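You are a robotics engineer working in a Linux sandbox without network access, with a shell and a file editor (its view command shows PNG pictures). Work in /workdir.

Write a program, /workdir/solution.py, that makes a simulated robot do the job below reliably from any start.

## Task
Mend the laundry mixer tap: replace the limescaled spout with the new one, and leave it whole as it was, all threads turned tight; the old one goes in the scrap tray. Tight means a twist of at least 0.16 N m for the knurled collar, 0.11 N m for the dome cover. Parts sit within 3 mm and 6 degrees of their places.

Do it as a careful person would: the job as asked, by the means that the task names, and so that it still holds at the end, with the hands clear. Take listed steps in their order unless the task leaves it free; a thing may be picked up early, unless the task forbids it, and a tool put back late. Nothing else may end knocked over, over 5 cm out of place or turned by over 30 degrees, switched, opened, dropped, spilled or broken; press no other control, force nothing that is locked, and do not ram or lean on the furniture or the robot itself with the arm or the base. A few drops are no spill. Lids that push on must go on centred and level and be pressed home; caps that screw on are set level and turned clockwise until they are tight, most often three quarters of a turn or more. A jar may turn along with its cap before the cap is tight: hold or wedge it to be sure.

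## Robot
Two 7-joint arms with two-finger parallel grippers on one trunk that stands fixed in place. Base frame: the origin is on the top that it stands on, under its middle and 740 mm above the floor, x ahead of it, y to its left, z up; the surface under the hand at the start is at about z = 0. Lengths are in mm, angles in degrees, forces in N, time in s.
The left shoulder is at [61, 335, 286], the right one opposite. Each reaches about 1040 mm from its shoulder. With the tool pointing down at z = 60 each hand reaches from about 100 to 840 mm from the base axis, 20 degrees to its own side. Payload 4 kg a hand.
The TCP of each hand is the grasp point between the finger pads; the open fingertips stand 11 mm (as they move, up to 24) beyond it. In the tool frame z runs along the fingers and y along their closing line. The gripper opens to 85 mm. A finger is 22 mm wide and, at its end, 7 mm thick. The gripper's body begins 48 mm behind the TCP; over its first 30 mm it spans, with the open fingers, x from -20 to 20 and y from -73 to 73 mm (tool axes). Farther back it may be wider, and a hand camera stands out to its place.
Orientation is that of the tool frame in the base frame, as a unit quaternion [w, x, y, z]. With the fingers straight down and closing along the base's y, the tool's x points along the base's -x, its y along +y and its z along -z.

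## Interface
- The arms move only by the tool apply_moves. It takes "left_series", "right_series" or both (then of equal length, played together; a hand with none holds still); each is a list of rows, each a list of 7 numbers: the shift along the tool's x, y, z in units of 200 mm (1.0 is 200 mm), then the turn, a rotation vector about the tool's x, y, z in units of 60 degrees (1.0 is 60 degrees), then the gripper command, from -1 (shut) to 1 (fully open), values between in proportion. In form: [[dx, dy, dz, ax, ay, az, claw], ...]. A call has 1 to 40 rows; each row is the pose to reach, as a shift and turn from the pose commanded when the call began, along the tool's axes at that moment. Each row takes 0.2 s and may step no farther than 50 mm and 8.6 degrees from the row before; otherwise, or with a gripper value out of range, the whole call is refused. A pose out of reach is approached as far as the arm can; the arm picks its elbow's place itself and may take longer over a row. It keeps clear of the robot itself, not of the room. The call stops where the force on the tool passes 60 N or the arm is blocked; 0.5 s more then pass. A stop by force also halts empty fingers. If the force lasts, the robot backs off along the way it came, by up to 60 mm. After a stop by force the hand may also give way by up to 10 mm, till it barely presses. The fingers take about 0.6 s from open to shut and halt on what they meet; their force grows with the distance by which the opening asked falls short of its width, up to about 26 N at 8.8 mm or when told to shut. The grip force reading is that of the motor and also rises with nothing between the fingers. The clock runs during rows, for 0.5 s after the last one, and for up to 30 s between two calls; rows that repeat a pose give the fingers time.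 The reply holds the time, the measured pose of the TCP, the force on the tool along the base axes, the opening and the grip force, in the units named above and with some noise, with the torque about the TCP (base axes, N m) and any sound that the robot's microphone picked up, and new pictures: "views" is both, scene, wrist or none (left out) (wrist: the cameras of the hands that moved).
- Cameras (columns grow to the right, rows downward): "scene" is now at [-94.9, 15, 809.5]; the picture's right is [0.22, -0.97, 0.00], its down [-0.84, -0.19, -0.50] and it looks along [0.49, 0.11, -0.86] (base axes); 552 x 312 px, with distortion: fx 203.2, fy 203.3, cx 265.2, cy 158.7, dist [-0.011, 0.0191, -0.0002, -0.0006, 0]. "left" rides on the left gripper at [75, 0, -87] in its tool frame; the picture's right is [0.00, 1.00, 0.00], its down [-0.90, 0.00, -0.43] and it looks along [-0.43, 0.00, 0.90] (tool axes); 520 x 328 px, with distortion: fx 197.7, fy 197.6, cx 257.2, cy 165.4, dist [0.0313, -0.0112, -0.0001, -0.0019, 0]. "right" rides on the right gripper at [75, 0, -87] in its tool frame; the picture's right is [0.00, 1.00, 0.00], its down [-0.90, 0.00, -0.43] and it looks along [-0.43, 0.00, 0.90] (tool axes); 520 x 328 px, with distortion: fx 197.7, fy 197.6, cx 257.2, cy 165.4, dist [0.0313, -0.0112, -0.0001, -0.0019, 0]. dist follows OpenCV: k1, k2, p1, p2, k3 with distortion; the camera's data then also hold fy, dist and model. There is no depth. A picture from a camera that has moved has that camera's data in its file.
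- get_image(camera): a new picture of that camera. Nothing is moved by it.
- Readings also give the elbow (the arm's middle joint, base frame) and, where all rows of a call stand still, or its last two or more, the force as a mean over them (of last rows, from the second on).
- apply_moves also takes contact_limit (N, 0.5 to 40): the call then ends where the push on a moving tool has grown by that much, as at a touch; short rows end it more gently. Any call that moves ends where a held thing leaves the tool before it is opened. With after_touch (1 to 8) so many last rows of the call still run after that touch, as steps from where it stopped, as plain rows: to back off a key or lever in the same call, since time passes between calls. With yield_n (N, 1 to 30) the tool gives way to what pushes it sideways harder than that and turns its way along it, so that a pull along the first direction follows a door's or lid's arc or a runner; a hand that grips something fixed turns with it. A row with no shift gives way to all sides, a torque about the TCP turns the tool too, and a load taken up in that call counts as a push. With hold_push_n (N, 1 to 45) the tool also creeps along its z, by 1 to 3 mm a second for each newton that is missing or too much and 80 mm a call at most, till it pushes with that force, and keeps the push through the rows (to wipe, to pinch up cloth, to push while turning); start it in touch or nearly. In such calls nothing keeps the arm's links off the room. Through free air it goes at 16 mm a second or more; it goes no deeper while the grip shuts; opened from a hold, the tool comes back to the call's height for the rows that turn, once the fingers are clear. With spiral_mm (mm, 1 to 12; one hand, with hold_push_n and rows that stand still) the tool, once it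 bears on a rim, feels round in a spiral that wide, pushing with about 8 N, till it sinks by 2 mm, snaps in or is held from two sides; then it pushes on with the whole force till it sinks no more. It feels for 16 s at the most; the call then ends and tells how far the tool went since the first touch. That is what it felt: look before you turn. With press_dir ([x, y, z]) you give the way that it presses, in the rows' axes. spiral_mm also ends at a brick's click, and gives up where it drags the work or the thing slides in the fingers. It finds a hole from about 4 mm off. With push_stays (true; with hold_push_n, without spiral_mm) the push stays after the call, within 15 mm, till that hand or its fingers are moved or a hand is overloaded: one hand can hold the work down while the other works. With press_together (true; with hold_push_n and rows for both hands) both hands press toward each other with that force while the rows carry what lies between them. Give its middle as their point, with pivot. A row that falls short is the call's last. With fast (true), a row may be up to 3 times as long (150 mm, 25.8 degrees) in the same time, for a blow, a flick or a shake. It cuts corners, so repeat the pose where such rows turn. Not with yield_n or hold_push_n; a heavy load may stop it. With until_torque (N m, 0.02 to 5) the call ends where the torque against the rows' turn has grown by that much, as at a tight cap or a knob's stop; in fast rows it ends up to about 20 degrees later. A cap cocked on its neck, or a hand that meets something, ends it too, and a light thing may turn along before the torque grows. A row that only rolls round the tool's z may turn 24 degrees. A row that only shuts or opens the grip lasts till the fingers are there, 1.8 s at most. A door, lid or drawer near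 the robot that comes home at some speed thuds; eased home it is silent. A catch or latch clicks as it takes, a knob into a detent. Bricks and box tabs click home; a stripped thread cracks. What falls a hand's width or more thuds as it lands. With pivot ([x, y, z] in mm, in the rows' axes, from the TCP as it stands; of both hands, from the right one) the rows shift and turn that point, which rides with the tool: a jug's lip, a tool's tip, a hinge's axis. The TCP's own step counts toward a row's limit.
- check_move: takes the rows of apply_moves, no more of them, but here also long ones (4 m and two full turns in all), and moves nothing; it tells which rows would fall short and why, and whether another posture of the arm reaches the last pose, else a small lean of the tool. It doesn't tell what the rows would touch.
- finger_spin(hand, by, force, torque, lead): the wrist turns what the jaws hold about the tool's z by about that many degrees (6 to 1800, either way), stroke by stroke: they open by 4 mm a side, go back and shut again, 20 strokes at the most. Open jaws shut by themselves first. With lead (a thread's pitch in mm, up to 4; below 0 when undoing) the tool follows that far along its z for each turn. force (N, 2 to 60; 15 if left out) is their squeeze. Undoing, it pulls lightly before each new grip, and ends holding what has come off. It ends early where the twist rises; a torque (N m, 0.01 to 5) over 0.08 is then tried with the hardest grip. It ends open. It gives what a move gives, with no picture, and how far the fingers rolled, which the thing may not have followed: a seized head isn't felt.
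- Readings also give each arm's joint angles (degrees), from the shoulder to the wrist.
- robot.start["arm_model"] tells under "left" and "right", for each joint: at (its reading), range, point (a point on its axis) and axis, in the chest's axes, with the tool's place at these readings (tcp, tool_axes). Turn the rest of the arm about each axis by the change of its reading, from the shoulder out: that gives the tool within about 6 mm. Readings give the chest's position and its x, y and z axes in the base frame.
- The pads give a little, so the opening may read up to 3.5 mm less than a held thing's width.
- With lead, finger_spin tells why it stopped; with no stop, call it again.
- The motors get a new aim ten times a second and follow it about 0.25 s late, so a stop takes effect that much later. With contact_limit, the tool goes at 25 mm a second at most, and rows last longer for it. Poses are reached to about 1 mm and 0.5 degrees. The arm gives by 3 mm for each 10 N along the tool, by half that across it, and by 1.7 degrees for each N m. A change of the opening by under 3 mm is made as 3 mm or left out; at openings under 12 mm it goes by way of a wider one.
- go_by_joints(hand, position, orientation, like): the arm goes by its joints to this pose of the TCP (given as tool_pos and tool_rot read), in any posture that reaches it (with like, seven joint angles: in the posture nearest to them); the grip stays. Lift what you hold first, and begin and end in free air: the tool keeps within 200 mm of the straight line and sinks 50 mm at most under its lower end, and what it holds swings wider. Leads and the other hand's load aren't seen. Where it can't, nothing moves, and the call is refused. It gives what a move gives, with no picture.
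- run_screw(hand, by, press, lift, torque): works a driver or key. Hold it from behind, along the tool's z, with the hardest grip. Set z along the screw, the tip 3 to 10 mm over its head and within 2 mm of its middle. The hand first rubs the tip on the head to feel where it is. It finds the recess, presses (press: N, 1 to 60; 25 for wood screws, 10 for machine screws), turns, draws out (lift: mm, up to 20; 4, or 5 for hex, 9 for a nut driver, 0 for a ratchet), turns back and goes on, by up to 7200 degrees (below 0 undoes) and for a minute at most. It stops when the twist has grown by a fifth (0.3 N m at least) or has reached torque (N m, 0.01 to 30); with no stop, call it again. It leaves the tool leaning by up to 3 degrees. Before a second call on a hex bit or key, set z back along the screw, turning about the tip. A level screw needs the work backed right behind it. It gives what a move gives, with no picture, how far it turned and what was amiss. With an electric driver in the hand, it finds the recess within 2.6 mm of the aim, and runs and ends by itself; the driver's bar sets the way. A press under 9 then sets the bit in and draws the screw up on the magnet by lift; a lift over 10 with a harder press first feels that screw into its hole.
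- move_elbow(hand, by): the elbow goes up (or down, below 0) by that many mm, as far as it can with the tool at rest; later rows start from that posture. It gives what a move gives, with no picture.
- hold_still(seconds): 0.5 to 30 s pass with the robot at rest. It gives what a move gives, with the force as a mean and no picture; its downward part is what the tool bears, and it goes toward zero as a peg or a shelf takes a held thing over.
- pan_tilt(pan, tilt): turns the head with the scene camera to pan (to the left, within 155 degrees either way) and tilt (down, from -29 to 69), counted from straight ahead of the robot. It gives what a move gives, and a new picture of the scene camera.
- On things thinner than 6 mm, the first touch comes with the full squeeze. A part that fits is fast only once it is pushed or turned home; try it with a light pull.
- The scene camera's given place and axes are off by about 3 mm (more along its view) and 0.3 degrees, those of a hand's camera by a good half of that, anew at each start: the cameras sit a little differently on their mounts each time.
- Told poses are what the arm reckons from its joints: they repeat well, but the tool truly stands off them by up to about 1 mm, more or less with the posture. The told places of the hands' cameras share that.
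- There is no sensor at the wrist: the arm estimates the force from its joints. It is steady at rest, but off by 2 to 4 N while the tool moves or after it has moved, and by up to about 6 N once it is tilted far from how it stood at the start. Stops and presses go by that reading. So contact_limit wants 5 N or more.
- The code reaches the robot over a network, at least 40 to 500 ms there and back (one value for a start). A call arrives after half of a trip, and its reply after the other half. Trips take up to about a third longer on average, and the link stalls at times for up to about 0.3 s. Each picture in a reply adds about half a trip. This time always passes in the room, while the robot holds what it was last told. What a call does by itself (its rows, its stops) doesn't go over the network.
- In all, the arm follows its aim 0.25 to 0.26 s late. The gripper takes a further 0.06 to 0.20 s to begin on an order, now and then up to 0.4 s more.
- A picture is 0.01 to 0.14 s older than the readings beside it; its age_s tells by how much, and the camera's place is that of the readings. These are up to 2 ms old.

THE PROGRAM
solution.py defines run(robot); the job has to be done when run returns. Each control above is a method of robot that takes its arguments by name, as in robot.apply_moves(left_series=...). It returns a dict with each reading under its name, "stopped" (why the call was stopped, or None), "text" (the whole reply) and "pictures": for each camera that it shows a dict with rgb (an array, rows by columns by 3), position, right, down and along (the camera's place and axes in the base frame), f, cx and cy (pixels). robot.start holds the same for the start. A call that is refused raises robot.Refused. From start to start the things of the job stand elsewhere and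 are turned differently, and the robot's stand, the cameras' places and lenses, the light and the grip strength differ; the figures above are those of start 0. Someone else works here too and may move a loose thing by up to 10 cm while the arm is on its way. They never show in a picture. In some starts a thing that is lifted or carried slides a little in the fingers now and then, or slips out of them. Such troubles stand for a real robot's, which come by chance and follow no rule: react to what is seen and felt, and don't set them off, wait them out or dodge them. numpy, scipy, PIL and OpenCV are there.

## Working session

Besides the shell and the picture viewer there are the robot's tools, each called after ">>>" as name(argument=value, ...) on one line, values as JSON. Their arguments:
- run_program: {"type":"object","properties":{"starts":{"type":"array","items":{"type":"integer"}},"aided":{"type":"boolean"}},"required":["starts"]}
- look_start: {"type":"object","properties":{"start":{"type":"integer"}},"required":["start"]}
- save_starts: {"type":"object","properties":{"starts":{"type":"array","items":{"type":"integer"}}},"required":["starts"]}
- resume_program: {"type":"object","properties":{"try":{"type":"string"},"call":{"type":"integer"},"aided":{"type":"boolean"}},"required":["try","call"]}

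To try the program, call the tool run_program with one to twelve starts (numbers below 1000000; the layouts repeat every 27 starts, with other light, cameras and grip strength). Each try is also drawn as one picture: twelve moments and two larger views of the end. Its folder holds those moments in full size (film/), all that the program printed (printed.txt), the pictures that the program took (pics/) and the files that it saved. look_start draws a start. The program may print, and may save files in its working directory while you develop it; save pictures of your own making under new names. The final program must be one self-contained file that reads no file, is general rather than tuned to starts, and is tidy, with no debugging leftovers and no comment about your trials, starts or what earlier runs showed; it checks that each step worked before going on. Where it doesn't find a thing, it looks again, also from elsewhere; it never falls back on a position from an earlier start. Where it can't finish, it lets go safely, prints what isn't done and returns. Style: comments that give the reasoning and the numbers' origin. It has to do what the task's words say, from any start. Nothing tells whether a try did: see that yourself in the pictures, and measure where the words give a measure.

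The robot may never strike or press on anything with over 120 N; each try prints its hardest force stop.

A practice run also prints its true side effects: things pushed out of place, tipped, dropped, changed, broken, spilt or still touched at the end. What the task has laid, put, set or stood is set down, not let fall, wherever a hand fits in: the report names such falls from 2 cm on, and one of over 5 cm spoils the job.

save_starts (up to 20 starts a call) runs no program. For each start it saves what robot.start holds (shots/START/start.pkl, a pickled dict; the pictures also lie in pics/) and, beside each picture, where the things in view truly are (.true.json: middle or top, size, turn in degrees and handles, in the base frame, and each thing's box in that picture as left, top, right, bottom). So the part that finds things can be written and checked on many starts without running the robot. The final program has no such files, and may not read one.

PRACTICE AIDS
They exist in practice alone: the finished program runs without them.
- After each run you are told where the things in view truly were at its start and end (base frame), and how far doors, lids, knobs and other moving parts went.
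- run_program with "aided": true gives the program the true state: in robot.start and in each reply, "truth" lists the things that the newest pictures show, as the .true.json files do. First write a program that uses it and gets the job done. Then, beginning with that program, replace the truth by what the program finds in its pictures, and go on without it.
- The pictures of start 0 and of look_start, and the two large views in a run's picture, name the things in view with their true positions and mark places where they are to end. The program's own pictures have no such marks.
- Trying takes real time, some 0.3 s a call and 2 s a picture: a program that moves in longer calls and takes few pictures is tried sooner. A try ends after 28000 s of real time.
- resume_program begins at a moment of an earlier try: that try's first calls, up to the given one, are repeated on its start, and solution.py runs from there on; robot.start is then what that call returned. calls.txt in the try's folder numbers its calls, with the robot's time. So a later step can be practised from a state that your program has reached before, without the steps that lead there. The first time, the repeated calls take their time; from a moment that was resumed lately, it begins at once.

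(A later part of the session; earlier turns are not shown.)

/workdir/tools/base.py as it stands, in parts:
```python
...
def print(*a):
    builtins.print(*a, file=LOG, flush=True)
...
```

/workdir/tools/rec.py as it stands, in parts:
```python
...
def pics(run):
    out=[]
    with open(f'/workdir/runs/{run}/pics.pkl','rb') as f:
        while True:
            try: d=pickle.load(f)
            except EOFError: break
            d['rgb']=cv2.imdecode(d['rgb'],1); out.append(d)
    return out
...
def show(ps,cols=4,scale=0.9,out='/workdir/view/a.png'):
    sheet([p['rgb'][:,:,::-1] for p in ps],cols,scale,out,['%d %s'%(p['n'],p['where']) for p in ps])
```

```bash
cd /workdir && cat src/d_job.py && cat src/x_truth.py src/z_rec.py
```

```text
@dataclass
class Block:
    pose: Pose
    back: float
    front: float
    half_width: float
    top: float

    def distance(self, points):
        local = (points - self.pose.p) @ self.pose.R
        dx = np.maximum(np.maximum(self.back - local[..., 0], local[..., 0] - self.front), 0)
        return np.hypot(dx, np.maximum(abs(local[..., 1]) - self.half_width, 0))


def room_for_hand(blocks, points, heading, opening):
    discs = [(0, 0, 45, 60), (75, 0, 30, 60)]
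    for side in (-1, 1):
        discs += [(0, side * (opening / 2 + 4), 12, -25), (0, side * (opening / 2 + 15), 14, 10),
                  (0, side * 53, 22, 35)]
    room = np.full(points.shape[:-1], 100.0)
    for x, y, radius, underside in discs:
        centres = points + tool_axes(heading) @ [x, y, 0]
        for block in blocks:
            below = points[..., 2] + underside < block.top + 5
            room = np.where(below, np.minimum(room, block.distance(centres) - radius), room)
    return room


def footprint(part, pose):
    if part is HANDLE:
        return Block(pose, -23, 98, 23, pose.p[2] + 40)
    return Block(pose, -25, 25, 25, pose.p[2] + part.height)


def tube_grip(roll):
    R = tool_axes(180) @ turned(roll * TUBE_AXIS)
    return Pose(TUBE_GRIP - 9 * R[:, 2], R)


ROLLS = (0, 6, -6, 12, -12, 18, -18, 24, -24)


class Job:
    def __init__(self, robot):
        self.robot = robot
        self.arms = [Arm(robot, "left"), Arm(robot, "right")]
        self.eyes = Eyes(robot)
        self.arm = None
        self.taps = {}
        self.laid = {}
        self.tap = self.tray = self.stand = None

    # ---- finding the way about

    def park(self, arm):
        place = np.array([300.0, 440.0 * arm.sign, 420.0])
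        arm.travel(hand(place, arm.bearing(place)), z=max(arm.aim[2], 330))

    def use(self, arm):
        if self.arm not in (None, arm):
            self.park(self.arm)
        self.arm = arm
        if arm.side not in self.taps:
            self.taps[arm.side] = self.calibrate(arm)
        self.tap = self.taps[arm.side]
        return arm

    def calibrate(self, arm):
        views = []
        for turn, z in ((-135, 380), (-45, 290), (45, 380), (135, 290)):
            heading = arm.bearing(self.tap.p) + turn
            arm.go(hand(at(self.tap.p, z) - 45 * along(heading), heading))
            views.append(self.eyes.look(arm))
        self.sights = views
        return self.eyes.calibrate(arm, views, self.tap)

    def survey(self):
        for arm in self.arms:
            self.park(arm)
        self.tap, self.tray, self.stand = self.eyes.survey()

    def blocks(self, without=None):
        return [Block(self.tap, -75, 75, 100, PLATE_TOP), Block(self.tap, -25, 182, 25, 210),
                Block(self.tray, -135, 135, 80, 28), Block(self.stand, -45, 182, 40, 25),
                Block(self.stand, -25, 182, 20, 100),
                *(footprint(part, pose) for part in PARTS
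                  if part is not without and (pose := self.laid.get(part.name)))]

    def choose_spots(self, arm):
        steps = np.arange(-400, 401, 10.0)
        points = self.tap.place(np.stack(np.meshgrid(steps, steps, [0.0]), -1).reshape(-1, 3))
        other = next(a for a in self.arms if a is not arm)
        own = np.linalg.norm((points - arm.shoulder)[:, :2], axis=1)
        points = points[(own > 290) & (own < 640) & (np.linalg.norm(points, axis=1) > 200)
                        & (np.linalg.norm((points - other.shoulder)[:, :2], axis=1) > 260)]
        points = points[self.eyes.bare_table(points) > 50]
        blocks, spots, cost = self.blocks(), {}, 0.0
        for part in PARTS:
            room = np.min([room_for_hand(blocks, points + part.grip_z * UP, heading, 70)
                           for heading in range(0, 360, 45)], axis=0)
            options = []
            for heading in range(0, 360, 30) if part is HANDLE else (0,):
                fits = room > 15
                if part is HANDLE:
                    tips = points + 85 * along(heading)
                    fits &= np.min([b.distance(tips) for b in blocks], axis=0) > 45
                    fits &= self.eyes.bare_table(tips) > 35
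                for p in points[fits]:
                    turn = abs(wrap(heading + 180 - arm.bearing(p))) if part is HANDLE else 0
                    options.append((np.linalg.norm(p - self.tap.p) + 0.3 * turn + 1000 * (turn > 110), p, heading))
            if not options:
                return np.inf, None
            distance, p, heading = min(options, key=lambda option: option[0])
            spots[part.name] = Pose.level(p, heading)
            blocks.append(footprint(part, spots[part.name]))
            cost += distance
        return cost, spots

    # ---- the small parts

    def over_tap(self, z, heading):
        return hand(at(self.tap.p, z), heading)

    def reach_down(self, pose, lead=20.0):
        self.arm.line_up(pose.shifted(lead * UP))
        return not self.arm.feel(pose.p[2], step=4)

    def unscrew(self, part):
        arm = self.arm
        start, z = arm.heading, arm.aim[2]
        for stroke in range(1, 3 * part.turns + 7):
            if arm.move(at(arm.aim, z + stroke * PITCH / 3), start + 120, turn=12, step=10):
                raise Trouble(f"the {part.name} would not turn")
            if stroke >= 3 * part.turns - 1:
                low = arm.pos[2]
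                arm.move(arm.aim + 2.5 * UP)
                if arm.pos[2] - low > 1.5:
                    return
                arm.move(arm.aim - 2.5 * UP)
            arm.jaws(part.width + 14)
            arm.move(heading=start, turn=12, step=10)
            arm.lift_elbow()
            if not arm.grasp(part.width):
                raise Trouble(f"lost hold of the {part.name}")
        raise Trouble(f"the {part.name} did not come free")

    def take_off(self, part):
        arm = self.arm
        heading = self.tap.heading + 180 if part is HANDLE else arm.bearing(self.tap.p) - 60 * bool(part.turns)
        grip = self.over_tap(part.seat + part.grip_z, heading)
        arm.travel(grip.raised_to(CLEAR_Z))
        arm.jaws(part.width + 18)
        if not (self.reach_down(grip) and arm.grasp(part.width)):
            raise Trouble(f"could not take hold of the {part.name}")
        if part.turns:
            self.unscrew(part)
        if part is HANDLE:
            arm.move(arm.aim + 12 * UP, step=1)
        if arm.move(at(arm.aim, STEM_TOP + part.grip_z + 20), step=4, contact_limit=12):
            raise Trouble(f"the {part.name} stuck on the tap")

    def lay_down(self, part, spot):
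        arm = self.arm
        held = self.eyes.held(arm, part)
        heading = spot.heading + 180 if part is HANDLE else arm.bearing(spot.p)
        arm.travel(hand(at(spot.p, part.grip_z + 25), heading), z=STEM_TOP + part.grip_z + 20)
        held = self.eyes.held(arm, part)
        if not arm.feel(part.grip_z - 6):
            raise Trouble(f"the {part.name} did not touch the table")
        arm.jaws(part.width + 18)
        arm.rise(100)
        self.laid[part.name] = self.eyes.part(arm, part, spot)

    def locate(self, part):
        arm, pose = self.arm, self.laid[part.name]
        heading = arm.bearing(pose.p)
        arm.travel(hand(at(pose.p, 230) - 45 * along(heading), heading), z=230)
        return self.eyes.part(arm, part, pose)

    def pick_up(self, part):
        arm = self.arm
        arm.jaws(part.width + 22)
        for _ in range(4):
            pose = self.locate(part)
            p = pose.p + part.grip_z * UP
            headings = [pose.heading, pose.heading + 180] if part is HANDLE else arm.bearing(p) + np.arange(-90, 91, 15)
            heading = max(headings, key=lambda h: min(room_for_hand(self.blocks(part), p, h, 70), 20)
                          - arm.strain(hand(p, h)))
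            arm.travel(hand(p + 60 * UP, heading), z=230)
            seen = self.laid[part.name] = self.eyes.part(arm, part, pose)
            if np.linalg.norm(seen.p - pose.p) > 15:
                continue
            if part is HANDLE:
                heading += wrap(seen.heading - pose.heading)
            if self.reach_down(hand(seen.p + part.grip_z * UP, heading)) and arm.grasp(part.width):
                return
            arm.jaws(part.width + 22)
        raise Trouble(f"could not pick up the {part.name}")

    def put_on(self, part):
        arm = self.arm
        high = STEM_TOP + part.grip_z + 20
        arm.rise(100)
        held = self.eyes.held(arm, part)
        heading = arm.bearing(self.tap.p) + 60 * bool(part.turns)
        if part is HANDLE:
            heading = self.tap.heading + held.heading
        arm.travel(self.over_tap(high, heading), z=high)
        held = self.eyes.held(arm, part)
        goal = self.over_tap(STEM_TOP + held.p[2] + 3, heading)
        arm.line_up(goal.shifted(-at(goal.R @ held.p, 0)))
        arm.feel(part.seat + held.p[2] - 4, step=2)
        LOG('SEAT', part.name, round(arm.pos[2] - held.p[2] - part.seat, 1))
        self.eyes.held(arm, part)
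        arm.jaws(part.width + 14)
        del self.laid[part.name]

    def tighten(self, part):
        arm = self.arm
        start = arm.heading
        for stroke in range(3 * part.turns + 7):
            z = part.seat + part.grip_z + max(0.0, (part.turns - stroke / 3) * PITCH)
            arm.move(at(self.tap.p, z), start, turn=12, step=10)
            arm.lift_elbow()
            if not arm.grasp(part.width):
                raise Trouble(f"lost hold of the {part.name}")
            stop = arm.move(at(self.tap.p, z - PITCH / 3), start - 120, turn=12, step=10, until_torque=0.3)
            if stop:
                for _ in range(4):
                    LOG('TIGHT', part.name, stroke, arm.moment[2], arm.opening, round(arm.pose.heading, 1))
                    if arm.moment[2] > 0.5:
                        break
                    arm.move(heading=arm.heading - 2.5)
            tight = stop and arm.moment[2] > 0.35
            arm.jaws(part.width + 14)
            if tight:
                return
        raise Trouble(f"the {part.name} did not get tight")

    def press_home(self):
        arm = self.arm
        arm.rise(CLEAR_Z)
        arm.jaws(0)
        arm.line_up(self.over_tap(235, arm.heading))
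        arm.feel(215)
        for _ in range(14):
            arm.move(arm.aim - 1.5 * UP)
            if "snap" in arm.text or arm.force[2] > 40:
                break
        LOG('SNAP', arm.force, arm.pos, "snap" in arm.text)
        arm.rise(300)
        arm.jaws(85)

    # ---- the spouts

    def plan_spout(self, source, goals):
        options = []
        for arm in self.arms:
            for roll in ROLLS:
                for goal in goals:
                    ends = source @ tube_grip(roll), goal @ tube_grip(roll)
                    route = [ends[0].raised_to(260), ends[0], ends[0].raised_to(260), ends[1].raised_to(260), ends[1]]
                    cost = max(arm.strain(pose) for pose in route) + abs(roll) / 12
                    options.append((cost, arm, roll, goal, route))
        for cost, arm, roll, goal, route in sorted(options, key=lambda option: option[0]):
            if np.isfinite(cost):
                if self.arm not in (None, arm):
                    self.park(self.arm)
                    self.arm = None
                if arm.reaches(route):
                    LOG('PLAN', arm.side, roll, round(cost, 2), goal.p, goal.heading)
                    return self.use(arm), tube_grip(roll), goal
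        raise Trouble("neither arm reaches")

    def in_tray(self):
        rest = Pose(np.array([-78.0, 0.0, 9.0]), turned([0, RESTING_PITCH, 0]))
        return [self.tray @ Pose.level([0, 0, 0], end) @ rest for end in (0, 180)]

    def scrap_old_spout(self):
        arm, grip, goal = self.plan_spout(self.tap.raised_to(SLEEVE_ON_TAP), self.in_tray())
        pose = self.tap.raised_to(SLEEVE_ON_TAP) @ grip
        arm.travel(pose.raised_to(CLEAR_Z))
        arm.jaws(50)
        if not (self.reach_down(pose, 35) and arm.grasp(TUBE_WIDTH)):
            raise Trouble("could not take hold of the old spout")
        if arm.move(at(arm.aim, 245), step=5, contact_limit=14):
            raise Trouble("the old spout stuck on the tap")
        arm.rise(260)
        held = self.eyes.held_spout(arm, grip, 'limescaled spout')
        arm.travel((goal @ held.inverse()).raised_to(260), z=260)
        self.tray = self.eyes.tray(arm, self.tray)
        goal = min(self.in_tray(), key=lambda g: abs(wrap(g.heading - goal.heading)))
        held = self.eyes.held_spout(arm, grip, 'limescaled spout')
        pose = goal @ held.inverse()
        arm.travel(pose.shifted(30 * UP), z=260)
        arm.feel(pose.p[2] - 20, limit=7)
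        LOG('TRAYZ', round(arm.pos[2] - pose.p[2], 1))
        arm.jaws(45)
        arm.rise(CLEAR_Z)
        self.eyes.look(arm)

    def fit_new_spout(self):
        arm, grip, _ = self.plan_spout(self.stand, [self.tap.raised_to(SLEEVE_ON_TAP)])
        arm.travel((self.stand @ grip).raised_to(260))
        arm.jaws(50)
        for z in (260, 150):
            arm.go((self.stand @ grip).raised_to(z))
            self.stand = self.eyes.new_spout(arm, self.stand)
        if not (self.reach_down(self.stand @ grip, 35) and arm.grasp(TUBE_WIDTH)):
            raise Trouble("could not take hold of the new spout")
        arm.move(arm.aim + 50 * UP, step=5)
        self.eyes.held_spout(arm, grip, 'new spout')
        seat = self.tap.raised_to(SLEEVE_ON_TAP)
        arm.travel((seat @ grip).raised_to(260), z=260)
        held = self.eyes.held_spout(arm, grip, 'new spout')
        arm.line_up(seat.raised_to(STEM_TOP - 10) @ held.inverse())
        home = (seat @ held.inverse()).p[2]
        if not arm.feel(home + 12, step=3):
            arm.feel(home - 6)
        LOG('SEAT spout', round(arm.pos[2] - home, 1))
        self.eyes.held_spout(arm, grip, 'new spout')
        arm.jaws(45)
        arm.rise(CLEAR_Z)
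        self.eyes.look(arm)

    def do(self):
        self.survey()
        (_, spots), worker = min(((self.choose_spots(arm), arm) for arm in self.arms), key=lambda o: o[0][0])
        LOG('SPOTS', worker.side, {k: (np.round(v.p[:2]), round(v.heading)) for k, v in spots.items()})
        self.use(worker)
        for part in PARTS:
            try:
                self.take_off(part)
                self.lay_down(part, spots[part.name])
            except Dropped:
                self.eyes.after_drop(self, part)
        self.scrap_old_spout()
        self.fit_new_spout()
        self.use(worker)
        for part in PARTS[::-1]:
            while part.name in self.laid:
                try:
                    self.pick_up(part)
                    self.put_on(part)
                except Dropped:
                    self.eyes.after_drop(self, part)
            if part.turns:
                self.tighten(part)
            if part is HANDLE:
                self.press_home()
            worker.rise(CLEAR_Z)
            self.eyes.look(worker)
        self.park(worker)


NAMES = {'handle': 'tap handle', 'dome cover': 'dome cover', 'collar': 'knurled collar', 'glide ring': 'glide ring'}
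def true_pose(rep, name):
    for t in rep['truth']:
        if t['name'] == name:
            c = np.array(t.get('centre', t.get('top')), float); d = t['yaw'] - 90
            off = {'tap handle': (38, 0, 19.5), 'new spout': (78, 0, 39), 'limescaled spout': (78, 0, 39), 'dome cover': (0, 0, 9), 'knurled collar': (0, 0, 6), 'glide ring': (0, 0, 4)}.get(name, (0, 0, 4))
            R = turned(d * UP)
            if 'spout' in name or 'handle' in name: R = R @ turned([0, t['tilt'], 0])
            P = Pose(c - R @ off, R); P.info = t
            return P
class Eyes:
    def __init__(s, robot): s.robot = robot
    def look(s, arm): return s.robot.get_image(camera=arm.side)
    def survey(s):
        s.robot.get_image(camera='scene'); r = s.robot.start
        s.tap = Pose(at(true_pose(r, 'dome cover').p, 0), true_pose(r, 'tap handle').R)
        return s.tap, true_pose(r, 'mixer scrap'), true_pose(r, 'new spout').raised_to(20)
    def calibrate(s, arm, views, tap): return tap
    def bare_table(s, pts):
        u = (pts - s.tap.p) @ s.tap.R
        return np.where((u[:, 0] < 400) & ((u[:, 0] > -20) | (u[:, 1] < -110)), 100, 0)
    def held(s, arm, part):
        P = true_pose(s.look(arm), NAMES[part.name])
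        h = arm.pose.inverse() @ P
        LOG('HELD', part.name, np.round(h.p - [0, 0, part.grip_z], 1), 'tilt', P.info['tilt'], 'yaw', round(h.heading, 1), 'w', arm.opening)
        return h
    def held_spout(s, arm, grip, name):
        P = true_pose(s.look(arm), name)
        h = arm.pose.inverse() @ P
        d = grip @ h
        LOG('HELD', name, np.round(d.p, 1), 'tilt', P.info['tilt'], 'rot', np.round(rotvec_of(d.R), 1), 'w', arm.opening)
        return h
    def part(s, arm, part, near):
        P = true_pose(s.look(arm), NAMES[part.name])
        if P is None: P = true_pose(s.robot.get_image(camera='scene'), NAMES[part.name])
        if P is None: raise Trouble('not seen ' + part.name)
        LOG('PART', part.name, np.round(P.p - near.p, 1), P.info['tilt'])
        if P.info['tilt'] > 15: raise Trouble('tipped ' + str(P.info))
        return P
    def tray(s, arm, near):
        s.robot.get_image(camera='scene')
        P = true_pose(s.look(arm), 'mixer scrap') or near
        LOG('TRAY', np.round(P.p - near.p, 1), round(P.heading - near.heading)); return P
    def new_spout(s, arm, near):
        P = true_pose(s.look(arm), 'new spout')
        LOG('NEW', np.round(P.p - near.p, 1), round(P.heading - near.heading)); return P
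    def after_drop(s, job, part):
        arm = job.arm; where = arm.pos.copy()
        s.look(arm); s.robot.hold_still(seconds=2); arm.jaws(85); arm.rise(300); r = s.look(arm)
        P = true_pose(r, NAMES[part.name]) or true_pose(s.robot.get_image(camera='scene'), NAMES[part.name])
        LOG('DROP', part.name, 'from', np.round(where), 'to', P and P.info); print('DROP', part.name, 'from', np.round(where), 'to', P and P.info)
        if P is None or P.p[2] > 60: raise Trouble('dropped for good')
        job.laid[part.name] = P
def run(robot):
    robot = Rec(robot)
    try: Job(robot).do()
    except Trouble as e:
        LOG('TROUBLE', repr(e)); print('TROUBLE', repr(e))
        robot.hold_still(seconds=2)
        for c in ('scene', 'left', 'right'): rep = robot.get_image(camera=c); LOG([(t['name'], t.get('centre'), t['yaw'], t.get('tilt')) for t in rep['truth']])
import pickle as _pk, sys as _sys, time as _time, os as _os
_LOG = open('log.txt', 'w')
def LOG(*a):
    print(*a, file=_LOG, flush=True)
class Rec:
    def __init__(s, robot):
        s._r = robot; s.start = robot.start; s.Refused = robot.Refused; s.n = 0; s.last = robot.start; s.t0 = _time.process_time()
        _os.makedirs('rec', exist_ok=True)
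        _pk.dump(dict(robot.start), open('start.pkl', 'wb'))
        s.f = open('pics.pkl', 'wb')
    def __getattr__(s, name):
        f = getattr(s._r, name)
        def call(**kw):
            rep = f(**kw); s.n += 1
            fr = _sys._getframe(1); st = []
            while fr and len(st) < 6 and fr.f_code.co_name not in ('run', '<module>'):
                if fr.f_code.co_name not in ('_play', '<lambda>', '<listcomp>'): st.append(fr.f_code.co_name)
                fr = fr.f_back
            where = '<'.join(st[:4])
            if 'left_tool_pos' in rep: s.last = rep
            for cam, pic in (rep.get('pictures') or {}).items():
                d = dict(pic); ok, enc = cv2.imencode('.png', np.ascontiguousarray(d['rgb'])); d['rgb'] = enc
                d.update(n=s.n, cam=cam, where=where, truth=rep.get('truth'), state={k: v for k, v in s.last.items() if k not in ('pictures', 'truth', 'text', 'arm_model')})
                _pk.dump(d, s.f); s.f.flush()
            if name == 'get_image':
                LOG('#%d pic %s %s' % (s.n, kw['camera'], where)); return rep
            if name == 'check_move':
                LOG('#%d check %s' % (s.n, rep['text'][:300])); return rep
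            side = kw.get('hand') or ('left' if 'left_series' in kw else 'right')
            w, x, y, z = rep[side + '_tool_rot']; R = Rotation.from_quat([x, y, z, w]).as_matrix()
            extra = [l[:200] for l in rep['text'].split('\n') if not l.startswith(('left_', 'right_', 'chest', 'head ', 't:', 'left joints', 'right joints'))]
            f1 = lambda v: ' '.join('%.1f' % x for x in v)
            LOG('#%d t%.0f %s %s p %s h %.1f tl %s F %s Mz %.2f w %.1f g %.0f J %s' % (s.n, rep['t'], side[0], where, f1(rep[side + '_tool_pos']), heading_of(R[:, 0]), f1(np.degrees(R[:2, 2])), f1(rep[side + '_ft_force']), rep[side + '_moment'][2], rep[side + '_opening'], rep[side + '_gripper_force'], ' '.join('%.0f' % j for j in rep[side + '_joint angles'])), *extra)
            return rep
        return call
```

```bash
cd /workdir && cat src/b_view.py src/b_things.py && cat tools/data.py tools/rec.py 2>/dev/null || ls
```

```text
CHANNELS = np.float32([[1 / 3, 1.5, 0], [1 / 3, -1.5, 1.5], [1 / 3, 0, -1.5]])


class View:
    def __init__(self, picture, opening=None, mount=np.zeros(6)):
        self.picture, self.mount = picture, mount
        self.axes = np.array([picture["right"], picture["down"], picture["along"]], float)
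        self.position = np.array(picture["position"], float)
        self.rgb = cv2.GaussianBlur(np.asarray(picture["rgb"], np.float32), (0, 0), 0.7)
        self.plain = (self.rgb + 15) @ CHANNELS
        self.colour = np.log(self.rgb + 15) @ CHANNELS
        self.clear = np.zeros(self.rgb.shape[:2], np.float32)
        self.clear[3:-3, 3:-3] = 1
        if opening is not None:
            rows, columns = np.indices(self.clear.shape)
            beside = abs(columns - picture["cx"]) > 0.75 * opening - 2
            self.clear[(rows > picture["cy"] + 18) & beside | (rows > picture["cy"] + 115)] = 0

    def project(self, points, mount=None):
        mount = self.mount if mount is None else mount
        local = ((points - self.position) @ self.axes.T - mount[:3]) @ turned(mount[3:])
        x, y = np.moveaxis(local[..., :2] / np.maximum(local[..., 2:], 1.0), -1, 0)
        pic = self.picture
        k1, k2, p1, p2, k3 = pic.get("dist", np.zeros(5))
        r2 = np.minimum(x * x + y * y, 3.0)
        radial = 1 + r2 * (k1 + r2 * (k2 + r2 * k3))
        u = x * radial + 2 * p1 * x * y + p2 * (r2 + 2 * x * x)
        v = y * radial + 2 * p2 * x * y + p1 * (r2 + 2 * y * y)
        return np.stack([u * pic["f"] + pic["cx"], v * pic.get("fy", pic["f"]) + pic["cy"]], -1)

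    @staticmethod
    def read(image, pixels):
        where = np.clip(np.atleast_3d(pixels.T).T, -9, 9999).astype(np.float32)
        values = cv2.remap(image, where, None, cv2.INTER_LINEAR)
        return values.reshape(pixels.shape[:-1] + image.shape[2:])

    def sees(self, pixels):
        return self.read(self.clear, pixels) > 0.99


class Chart:
    def __init__(self, centre, radius, cell):
        self.cell, self.half = cell, int(radius / cell)
        steps = cell * np.arange(-self.half, self.half + 1)
        self.points = at(centre, 0) + np.stack(np.meshgrid(steps, steps, [0.0], indexing="ij"), -1)[:, :, 0]

    def lay(self, view, image, z):
        pixels = view.project(self.points + z * UP)
        return view.read(image, pixels), view.sees(pixels)

    def blend(self, views, image_of, z):
        laid = [self.lay(view, image_of(view), z) for view in views]
        return sum(values * seen for values, seen in laid) / np.maximum(sum(seen for _, seen in laid), 1)

    def edges(self, views, z):
        total, count = 0j, 0
        for view in views:
            colour, seen = self.lay(view, view.colour, z)
            dx, dy = (cv2.Sobel(colour, cv2.CV_32F, *order) / 8 for order in ((0, 1), (1, 0)))
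            slope = dx + 1j * dy
            seen = cv2.erode(seen.astype(np.uint8), np.ones((3, 3)))
            total = total + seen * (slope ** 2).sum(-1) / ((abs(slope) ** 2).sum(-1) + 0.05 ** 2)
            count = count + seen
        return (total / np.maximum(count, 1)).astype(np.complex64)

    def peaks(self, scores, headings, z, count, apart):
        best, which = scores.max(0), scores.argmax(0)
        for _ in range(count):
            index = np.unravel_index(best.argmax(), best.shape)
            yield float(best[index]), Pose.level(at(self.points[index], z), headings[which[index]])
            best = np.where(np.linalg.norm(self.points - self.points[index], axis=-1) < apart, -1.0, best)

    def box(self, length, width, heading):
        reach = int(np.hypot(length, width) / 2 / self.cell) + 1
        x, y = self.cell * (np.indices((2 * reach + 1,) * 2) - reach)
        c, s, _ = along(heading)
        inside = np.minimum(length / 2 - abs(c * x + s * y), width / 2 - abs(c * y - s * x))
        return np.clip(inside / self.cell + 0.5, 0, 1).astype(np.float32)

    def sums(self, values, length, width, heading):
        return cv2.filter2D(values.astype(np.float32), -1, self.box(length, width, heading),
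                            borderType=cv2.BORDER_CONSTANT) * self.cell ** 2


def rim(radius, z, eye=None, foot=None, inner=False, count=40):
    outward = np.array([along(a) for a in np.arange(count) * 360 / count])
    heights = np.full(count, float(z))
    if eye is not None and foot is not None:
        heights[(outward @ eye > radius) != inner] = foot
    return np.stack([radius * outward + np.outer(heights, UP), np.cross(UP, outward)], 1)


def line(a, b, count):
    a, b = np.array(a, float), np.array(b, float)
    points = a + np.outer((np.arange(count) + 0.5) / count, b - a)
    return np.stack([points, np.tile((b - a) / np.linalg.norm(b - a), (count, 1))], 1)


def rod(a, b, radius, eye, count):
    axis = line(a, b, count)
    side = np.cross(axis[:, 1], UP if eye is None else eye - axis[:, 0])
    side = radius * side / np.linalg.norm(side, axis=1, keepdims=True)
    return np.concatenate([axis + sign * np.stack([side, 0 * side], 1) for sign in (1, -1)])


def search(views, outline, centre, radius, z, headings=(0,), cell=2.0, count=3):
    samples = outline(None)
    chart = Chart(centre, radius + np.linalg.norm(samples[:, 0, :2], axis=1).max() + cell, cell)
    inner = Chart(centre, radius, cell)
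    levels = 4 * np.round(samples[:, 0, 2] / 4)
    fields = {level: chart.edges(views, z + level) for level in set(levels)}
    size = 2 * inner.half + 1
    scores = np.zeros((len(headings), size, size), np.float32)
    for score, heading in zip(scores, headings):
        for (point, tangent), level in zip(samples @ turned(heading * UP).T, levels):
            i, j = np.round(point[:2] / cell).astype(int) + chart.half - inner.half
            across = np.complex64(-(tangent[0] - 1j * tangent[1]) ** 2)
            score += (fields[level][i:i + size, j:j + size] * across).real / len(samples)
    return list(inner.peaks(scores, headings, z, count, 20))


def fit(views, outline, pose, spread, mount_spread=np.zeros(6), reaches=(4, 3, 2, 1.5, 1.5)):
    sigma = np.r_[spread, mount_spread].astype(float)
    free = np.flatnonzero(sigma)

    def posed(x):
        return pose @ Pose(x[:3], turned(x[3:6]))

    def pixels(view, x, points):
        return view.project(posed(x).place(points), view.mount + x[6:])

    x = np.zeros(12)
    for reach in reaches:
        rows, misses, strengths = [], [], []
        for view in views:
            points, tangents = np.moveaxis(outline(posed(x).inverse().place(view.position)), 1, 0)
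            here = pixels(view, x, points)
            normal = (pixels(view, x, points + tangents) - here) @ [[0, 1], [-1, 0]]
            normal /= np.maximum(np.linalg.norm(normal, axis=1, keepdims=True), 1e-9)
            offsets = np.arange(-reach, reach + 0.01, 0.125)
            probes = here[:, None] + offsets[:, None] * normal[:, None]
            half = 0.6 * normal[:, None]
            before, after = view.read(view.plain, probes - half), view.read(view.plain, probes + half)
            step = np.linalg.norm(after - before, axis=-1) / np.maximum(after[..., :1].mean(1), 15)
            best = (step * np.exp(-0.5 * (offsets / (1.5 * reach)) ** 2)).argmax(1)
            strength = step[np.arange(len(best)), best] * (abs(offsets[best]) < reach)
            slopes = [((pixels(view, x + 0.1 * np.eye(12)[k], points) - here) * normal).sum(1) / 0.1 for k in free]
            seen = view.sees(here)
            rows.append(np.transpose(slopes)[seen])
            misses.append(offsets[best][seen])
            strengths.append(strength[seen])
        J, miss, strength = map(np.concatenate, (rows, misses, strengths))
        trust = strength ** 2 / (strength ** 2 + 0.08 ** 2)
        prior, change = 1 / sigma[free] ** 2, np.zeros(len(free))
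        for _ in range(5):
            weight = trust / (1 + ((miss - J @ change) / (0.4 * reach)) ** 2)
            change = np.linalg.solve((J.T * weight) @ J + np.diag(prior), (J.T * weight) @ miss - prior * x[free])
        x[free] += change
    support = (trust * (abs(miss - J @ change) < 1.0)).sum() / max(len(miss), 20)
    return posed(x), float(support), x[6:]


def plate_outline(eye):
    corners = [(74.7 * x, 104.7 * y, PLATE_TOP) for x, y in ((1, 1), (-1, 1), (-1, -1), (1, -1))]
    return np.concatenate([line(corners[k - 1], corners[k], 30) for k in range(4)])


def warmth(view):
    return view.colour[..., 1] + view.colour[..., 2]


def redness(view):
    return np.clip((view.colour[..., 1] - 0.55 - 0.5 * view.colour[..., 2]) / 0.2, 0, 1)


def wood_level(view):
    warm = warmth(view)[(view.clear > 0) & (redness(view) == 0) & (view.rgb[..., 0] > 60)]
    return np.percentile(warm, 90)


def woodness(view):
    share = 1 - (wood_level(view) - warmth(view)) / 0.65
    glare = np.clip((view.rgb[..., 0] - 235) / 15, 0, 1)
    return np.maximum(np.clip((share - 0.35) / 0.3, 0, 1), glare) * (1 - redness(view))


def shown(views, image_of, pose, points):
    values = []
    for view in views:
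        pixels = view.project(pose.place(points))
        values.append(view.read(image_of(view), pixels)[view.sees(pixels)])
    values = np.concatenate(values)
    return float(values.mean()) if len(values) else 0.0


def find_plate(views):
    inside = plate_outline(None)[:, 0] * [0.8, 0.85, 1]
    around = plate_outline(None)[:, 0] * [1.25, 1.15, 1]
    found = search(views, plate_outline, (400, 0), 450, 0, np.arange(0, 180, 4), cell=5.0, count=12)
    return sorted(((score * (1 - shown(views, woodness, pose, inside) - shown(views, redness, pose, inside))
                    * shown(views, woodness, pose, around), pose) for score, pose in found), key=lambda f: -f[0])


def find_tray(views, centre, radius):
    chart, headings = Chart(centre, radius + 160, 4.0), np.arange(0, 180, 3)
    evidence = chart.blend(views, lambda view: redness(view) - woodness(view), 18)
    scores = np.array([chart.sums(evidence, 270, 160, heading) / (270 * 160) for heading in headings])
    return next(chart.peaks(scores, headings, 4, 1, 0))


import sys,glob,os,pickle,numpy as np,cv2
sys.path.insert(0,'/workdir/tools')
from rec import *
NAMES = {'handle': 'tap handle', 'dome cover': 'dome cover', 'collar': 'knurled collar', 'glide ring': 'glide ring'}
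def runs(pat='0[12][90]_'): return sorted((os.path.basename(r) for r in glob.glob('/workdir/runs/%s*'%pat) if os.path.exists(r+'/pics.pkl') and os.path.basename(r)[:3]!='010'),key=lambda r:(r[:3],int(r.split('start')[1])))
def load(*mods):
    g={}
    src=''.join(open('/workdir/src/'+m).read() for m in mods)
    t=open('/workdir/src/x_truth.py').read()
    src+='\n'+t[:t.index('class Eyes')]
    import types; m=types.ModuleType('sol'); sys.modules['sol']=m
    exec(compile(src,'sol','exec'),m.__dict__); open('/tmp/sol_src.py','w').write(src)
    return m
def toolpose(S,p):
    c=p['cam']; w,x,y,z=p['state'][c+'_tool_rot']
    return S.Pose(np.array(p['state'][c+'_tool_pos'],float),S.Rotation.from_quat([x,y,z,w]).as_matrix())
import pickle, cv2, numpy as np, glob
def pics(run):
    out=[]
    with open(f'/workdir/runs/{run}/pics.pkl','rb') as f:
        while True:
            try: d=pickle.load(f)
            except EOFError: break
            d['rgb']=cv2.imdecode(d['rgb'],1); out.append(d)
    return out
def sheet(ims,cols=4,scale=1,out='/workdir/view/a.png',labels=None):
    ims=[cv2.resize(np.ascontiguousarray(i),None,fx=scale,fy=scale,interpolation=cv2.INTER_CUBIC) if scale!=1 else np.ascontiguousarray(i) for i in ims]
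    h=max(i.shape[0] for i in ims); w=max(i.shape[1] for i in ims)
    ims=[cv2.copyMakeBorder(i,0,h-i.shape[0],0,w-i.shape[1],cv2.BORDER_CONSTANT) for i in ims]
    if labels:
        for i,l in zip(ims,labels): cv2.putText(i,str(l),(3,14),0,0.5,(0,0,0),3); cv2.putText(i,str(l),(3,14),0,0.5,(0,255,255),1)
    while len(ims)%cols: ims.append(np.zeros_like(ims[0]))
    cv2.imwrite(out,np.vstack([np.hstack(ims[r:r+cols]) for r in range(0,len(ims),cols)]))
def show(ps,cols=4,scale=0.9,out='/workdir/view/a.png'):
    sheet([p['rgb'][:,:,::-1] for p in ps],cols,scale,out,['%d %s'%(p['n'],p['where']) for p in ps])
```

```bash
cd /workdir && ls runs | tail -30 && python -c "
import sys; sys.path.insert(0,'tools')
from data import *
ps=pics('020_start5')
for i,p in enumerate(ps): print(i,p['n'],p['cam'],p['where'])
show([p for p in ps][:16],cols=4,scale=0.9)
"
```

```text
007_start0
008_start0
009_start0
010_start0
011_start0
012_start0
013_start0
014_start0
015_start0
016_start0
017_start1
017_start10
017_start21
018_start10
019_start10
019_start17
020_start14
020_start15
020_start2
020_start21
020_start24
020_start26
020_start28
020_start33
020_start38
020_start5
020_start8
020_start9
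021_start21
022_start21
0 6 scene survey<survey<do
1 9 left look<calibrate<use<do
2 11 left look<calibrate<use<do
3 13 left look<calibrate<use<do
4 15 left look<calibrate<use<do
5 25 left look<held<lay_down<do
6 28 left look<held<lay_down<do
7 32 left look<part<lay_down<do
8 66 left look<held<lay_down<do
9 69 left look<held<lay_down<do
10 73 left look<part<lay_down<do
11 125 left look<held<lay_down<do
12 128 left look<held<lay_down<do
13 132 left look<part<lay_down<do
14 142 left look<held<lay_down<do
15 145 left look<held<lay_down<do
16 149 left look<part<lay_down<do
17 154 right look<calibrate<use<plan_spout
18 156 right look<calibrate<use<plan_spout
19 158 right look<calibrate<use<plan_spout
20 160 right look<calibrate<use<plan_spout
21 171 right look<held_spout<scrap_old_spout<do
22 173 scene tray<scrap_old_spout<do
23 174 right look<tray<scrap_old_spout<do
24 175 right look<held_spout<scrap_old_spout<do
25 181 right look<scrap_old_spout<do
26 186 right look<new_spout<fit_new_spout<do
27 188 right look<new_spout<fit_new_spout<do
28 195 right look<held_spout<fit_new_spout<do
29 198 right look<held_spout<fit_new_spout<do
30 204 right look<held_spout<fit_new_spout<do
31 207 right look<fit_new_spout<do
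32 212 left look<part<locate<pick_up
33 215 left look<part<pick_up<do
34 224 left look<part<locate<pick_up
35 227 left look<part<pick_up<do
36 234 left look<held<put_on<do
37 237 left look<held<put_on<do
38 242 left look<held<put_on<do
39 245 left look<do
40 248 left look<part<locate<pick_up
41 251 left look<part<pick_up<do
42 258 left look<held<put_on<do
43 261 left look<held<put_on<do
44 266 left look<held<put_on<do
45 316 left look<do
46 319 left look<part<locate<pick_up
47 322 left look<part<pick_up<do
48 329 left look<held<put_on<do
49 332 left look<held<put_on<do
50 337 left look<held<put_on<do
51 369 left look<do
52 372 left look<part<locate<pick_up
53 375 left look<part<pick_up<do
54 382 left look<held<put_on<do
55 385 left look<held<put_on<do
56 390 left look<held<put_on<do
57 408 left look<do
```

View /workdir/view/a.png

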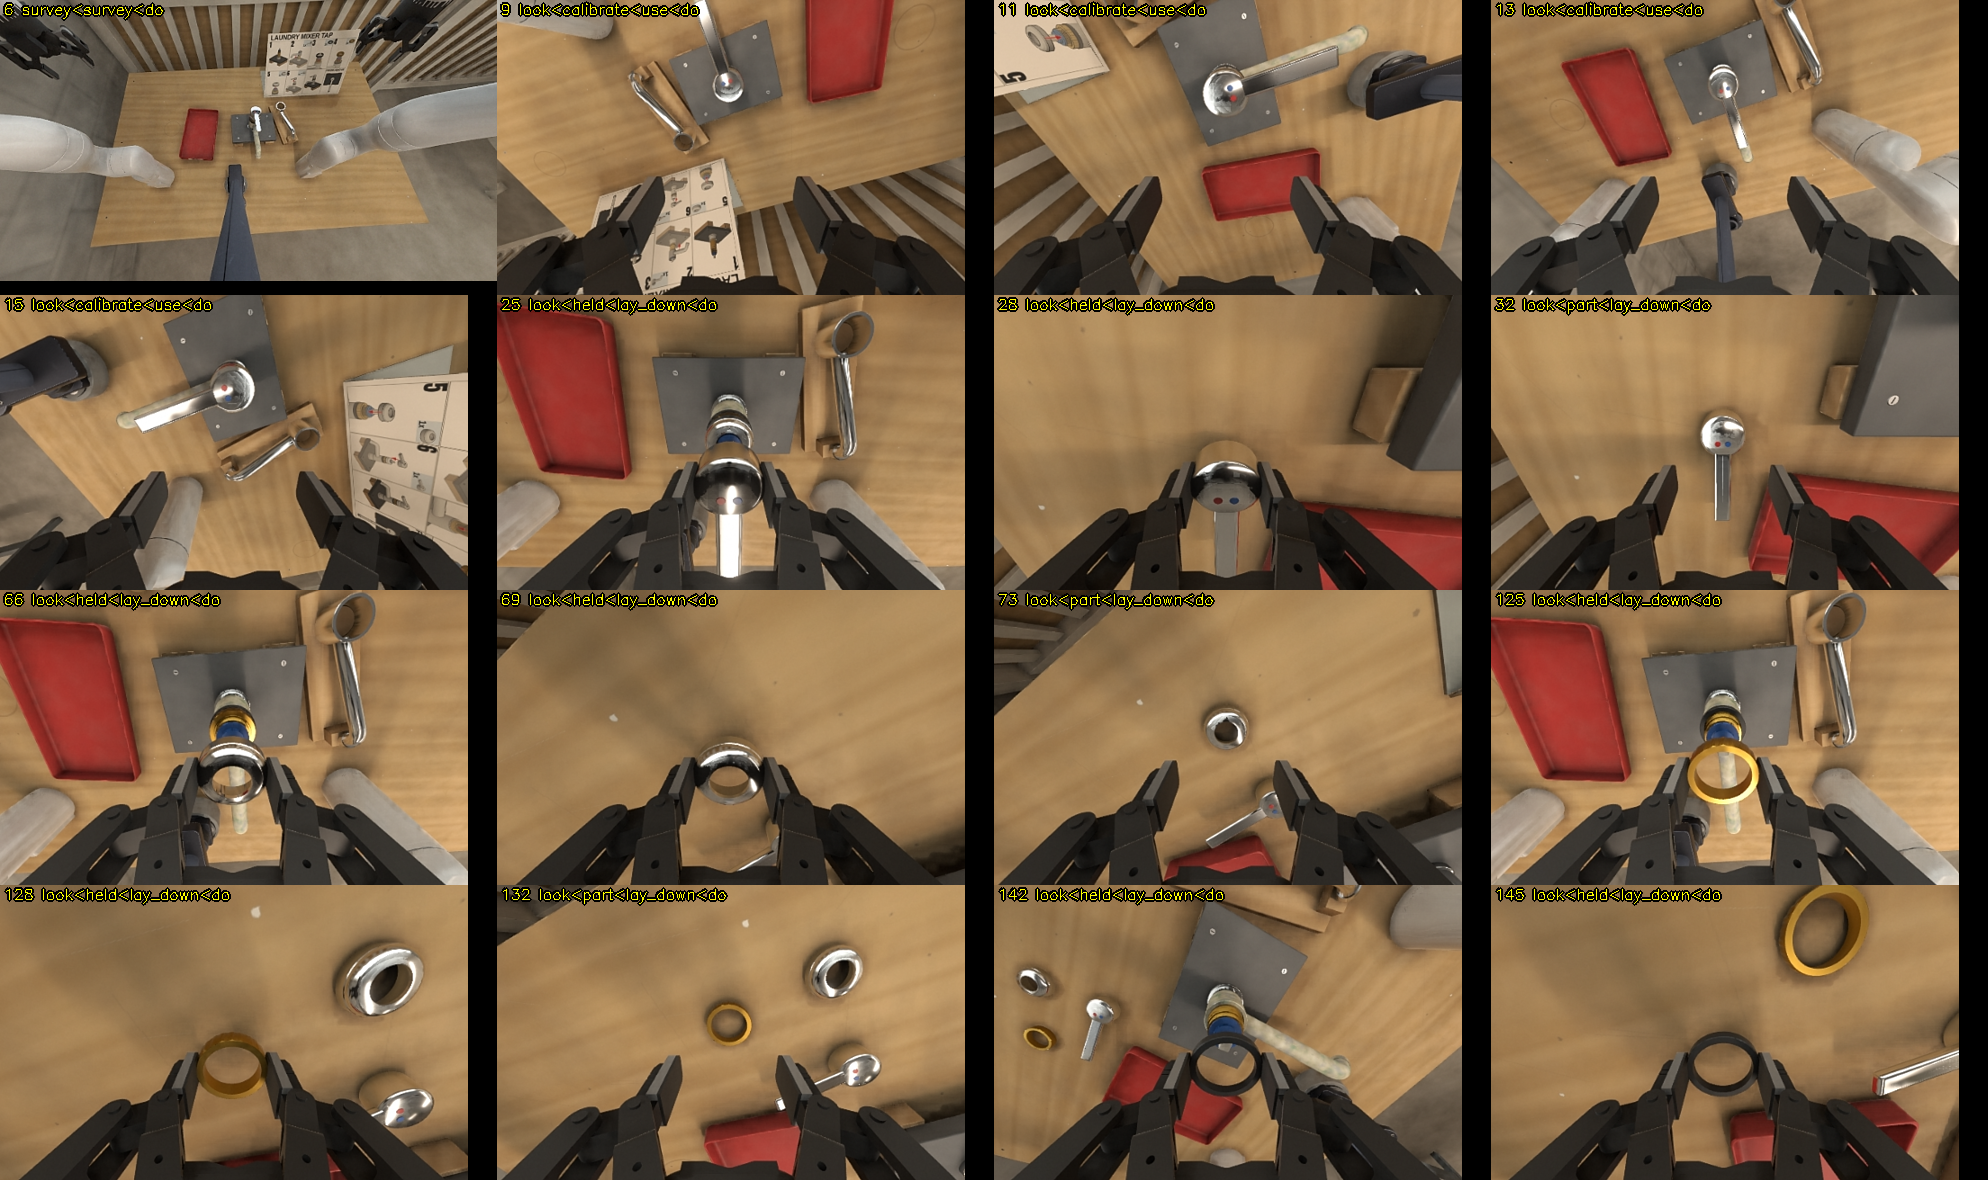

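```bash
cd /workdir && python -c "
import sys; sys.path.insert(0,'tools')
from data import *
ps=pics('020_start5')
show([ps[i] for i in (21,23,24,25,26,27,28,29,30,31,32,33,40,41,46,47,52,53,54,57)],cols=4,scale=0.9)
"
```

```text
(no output)
```

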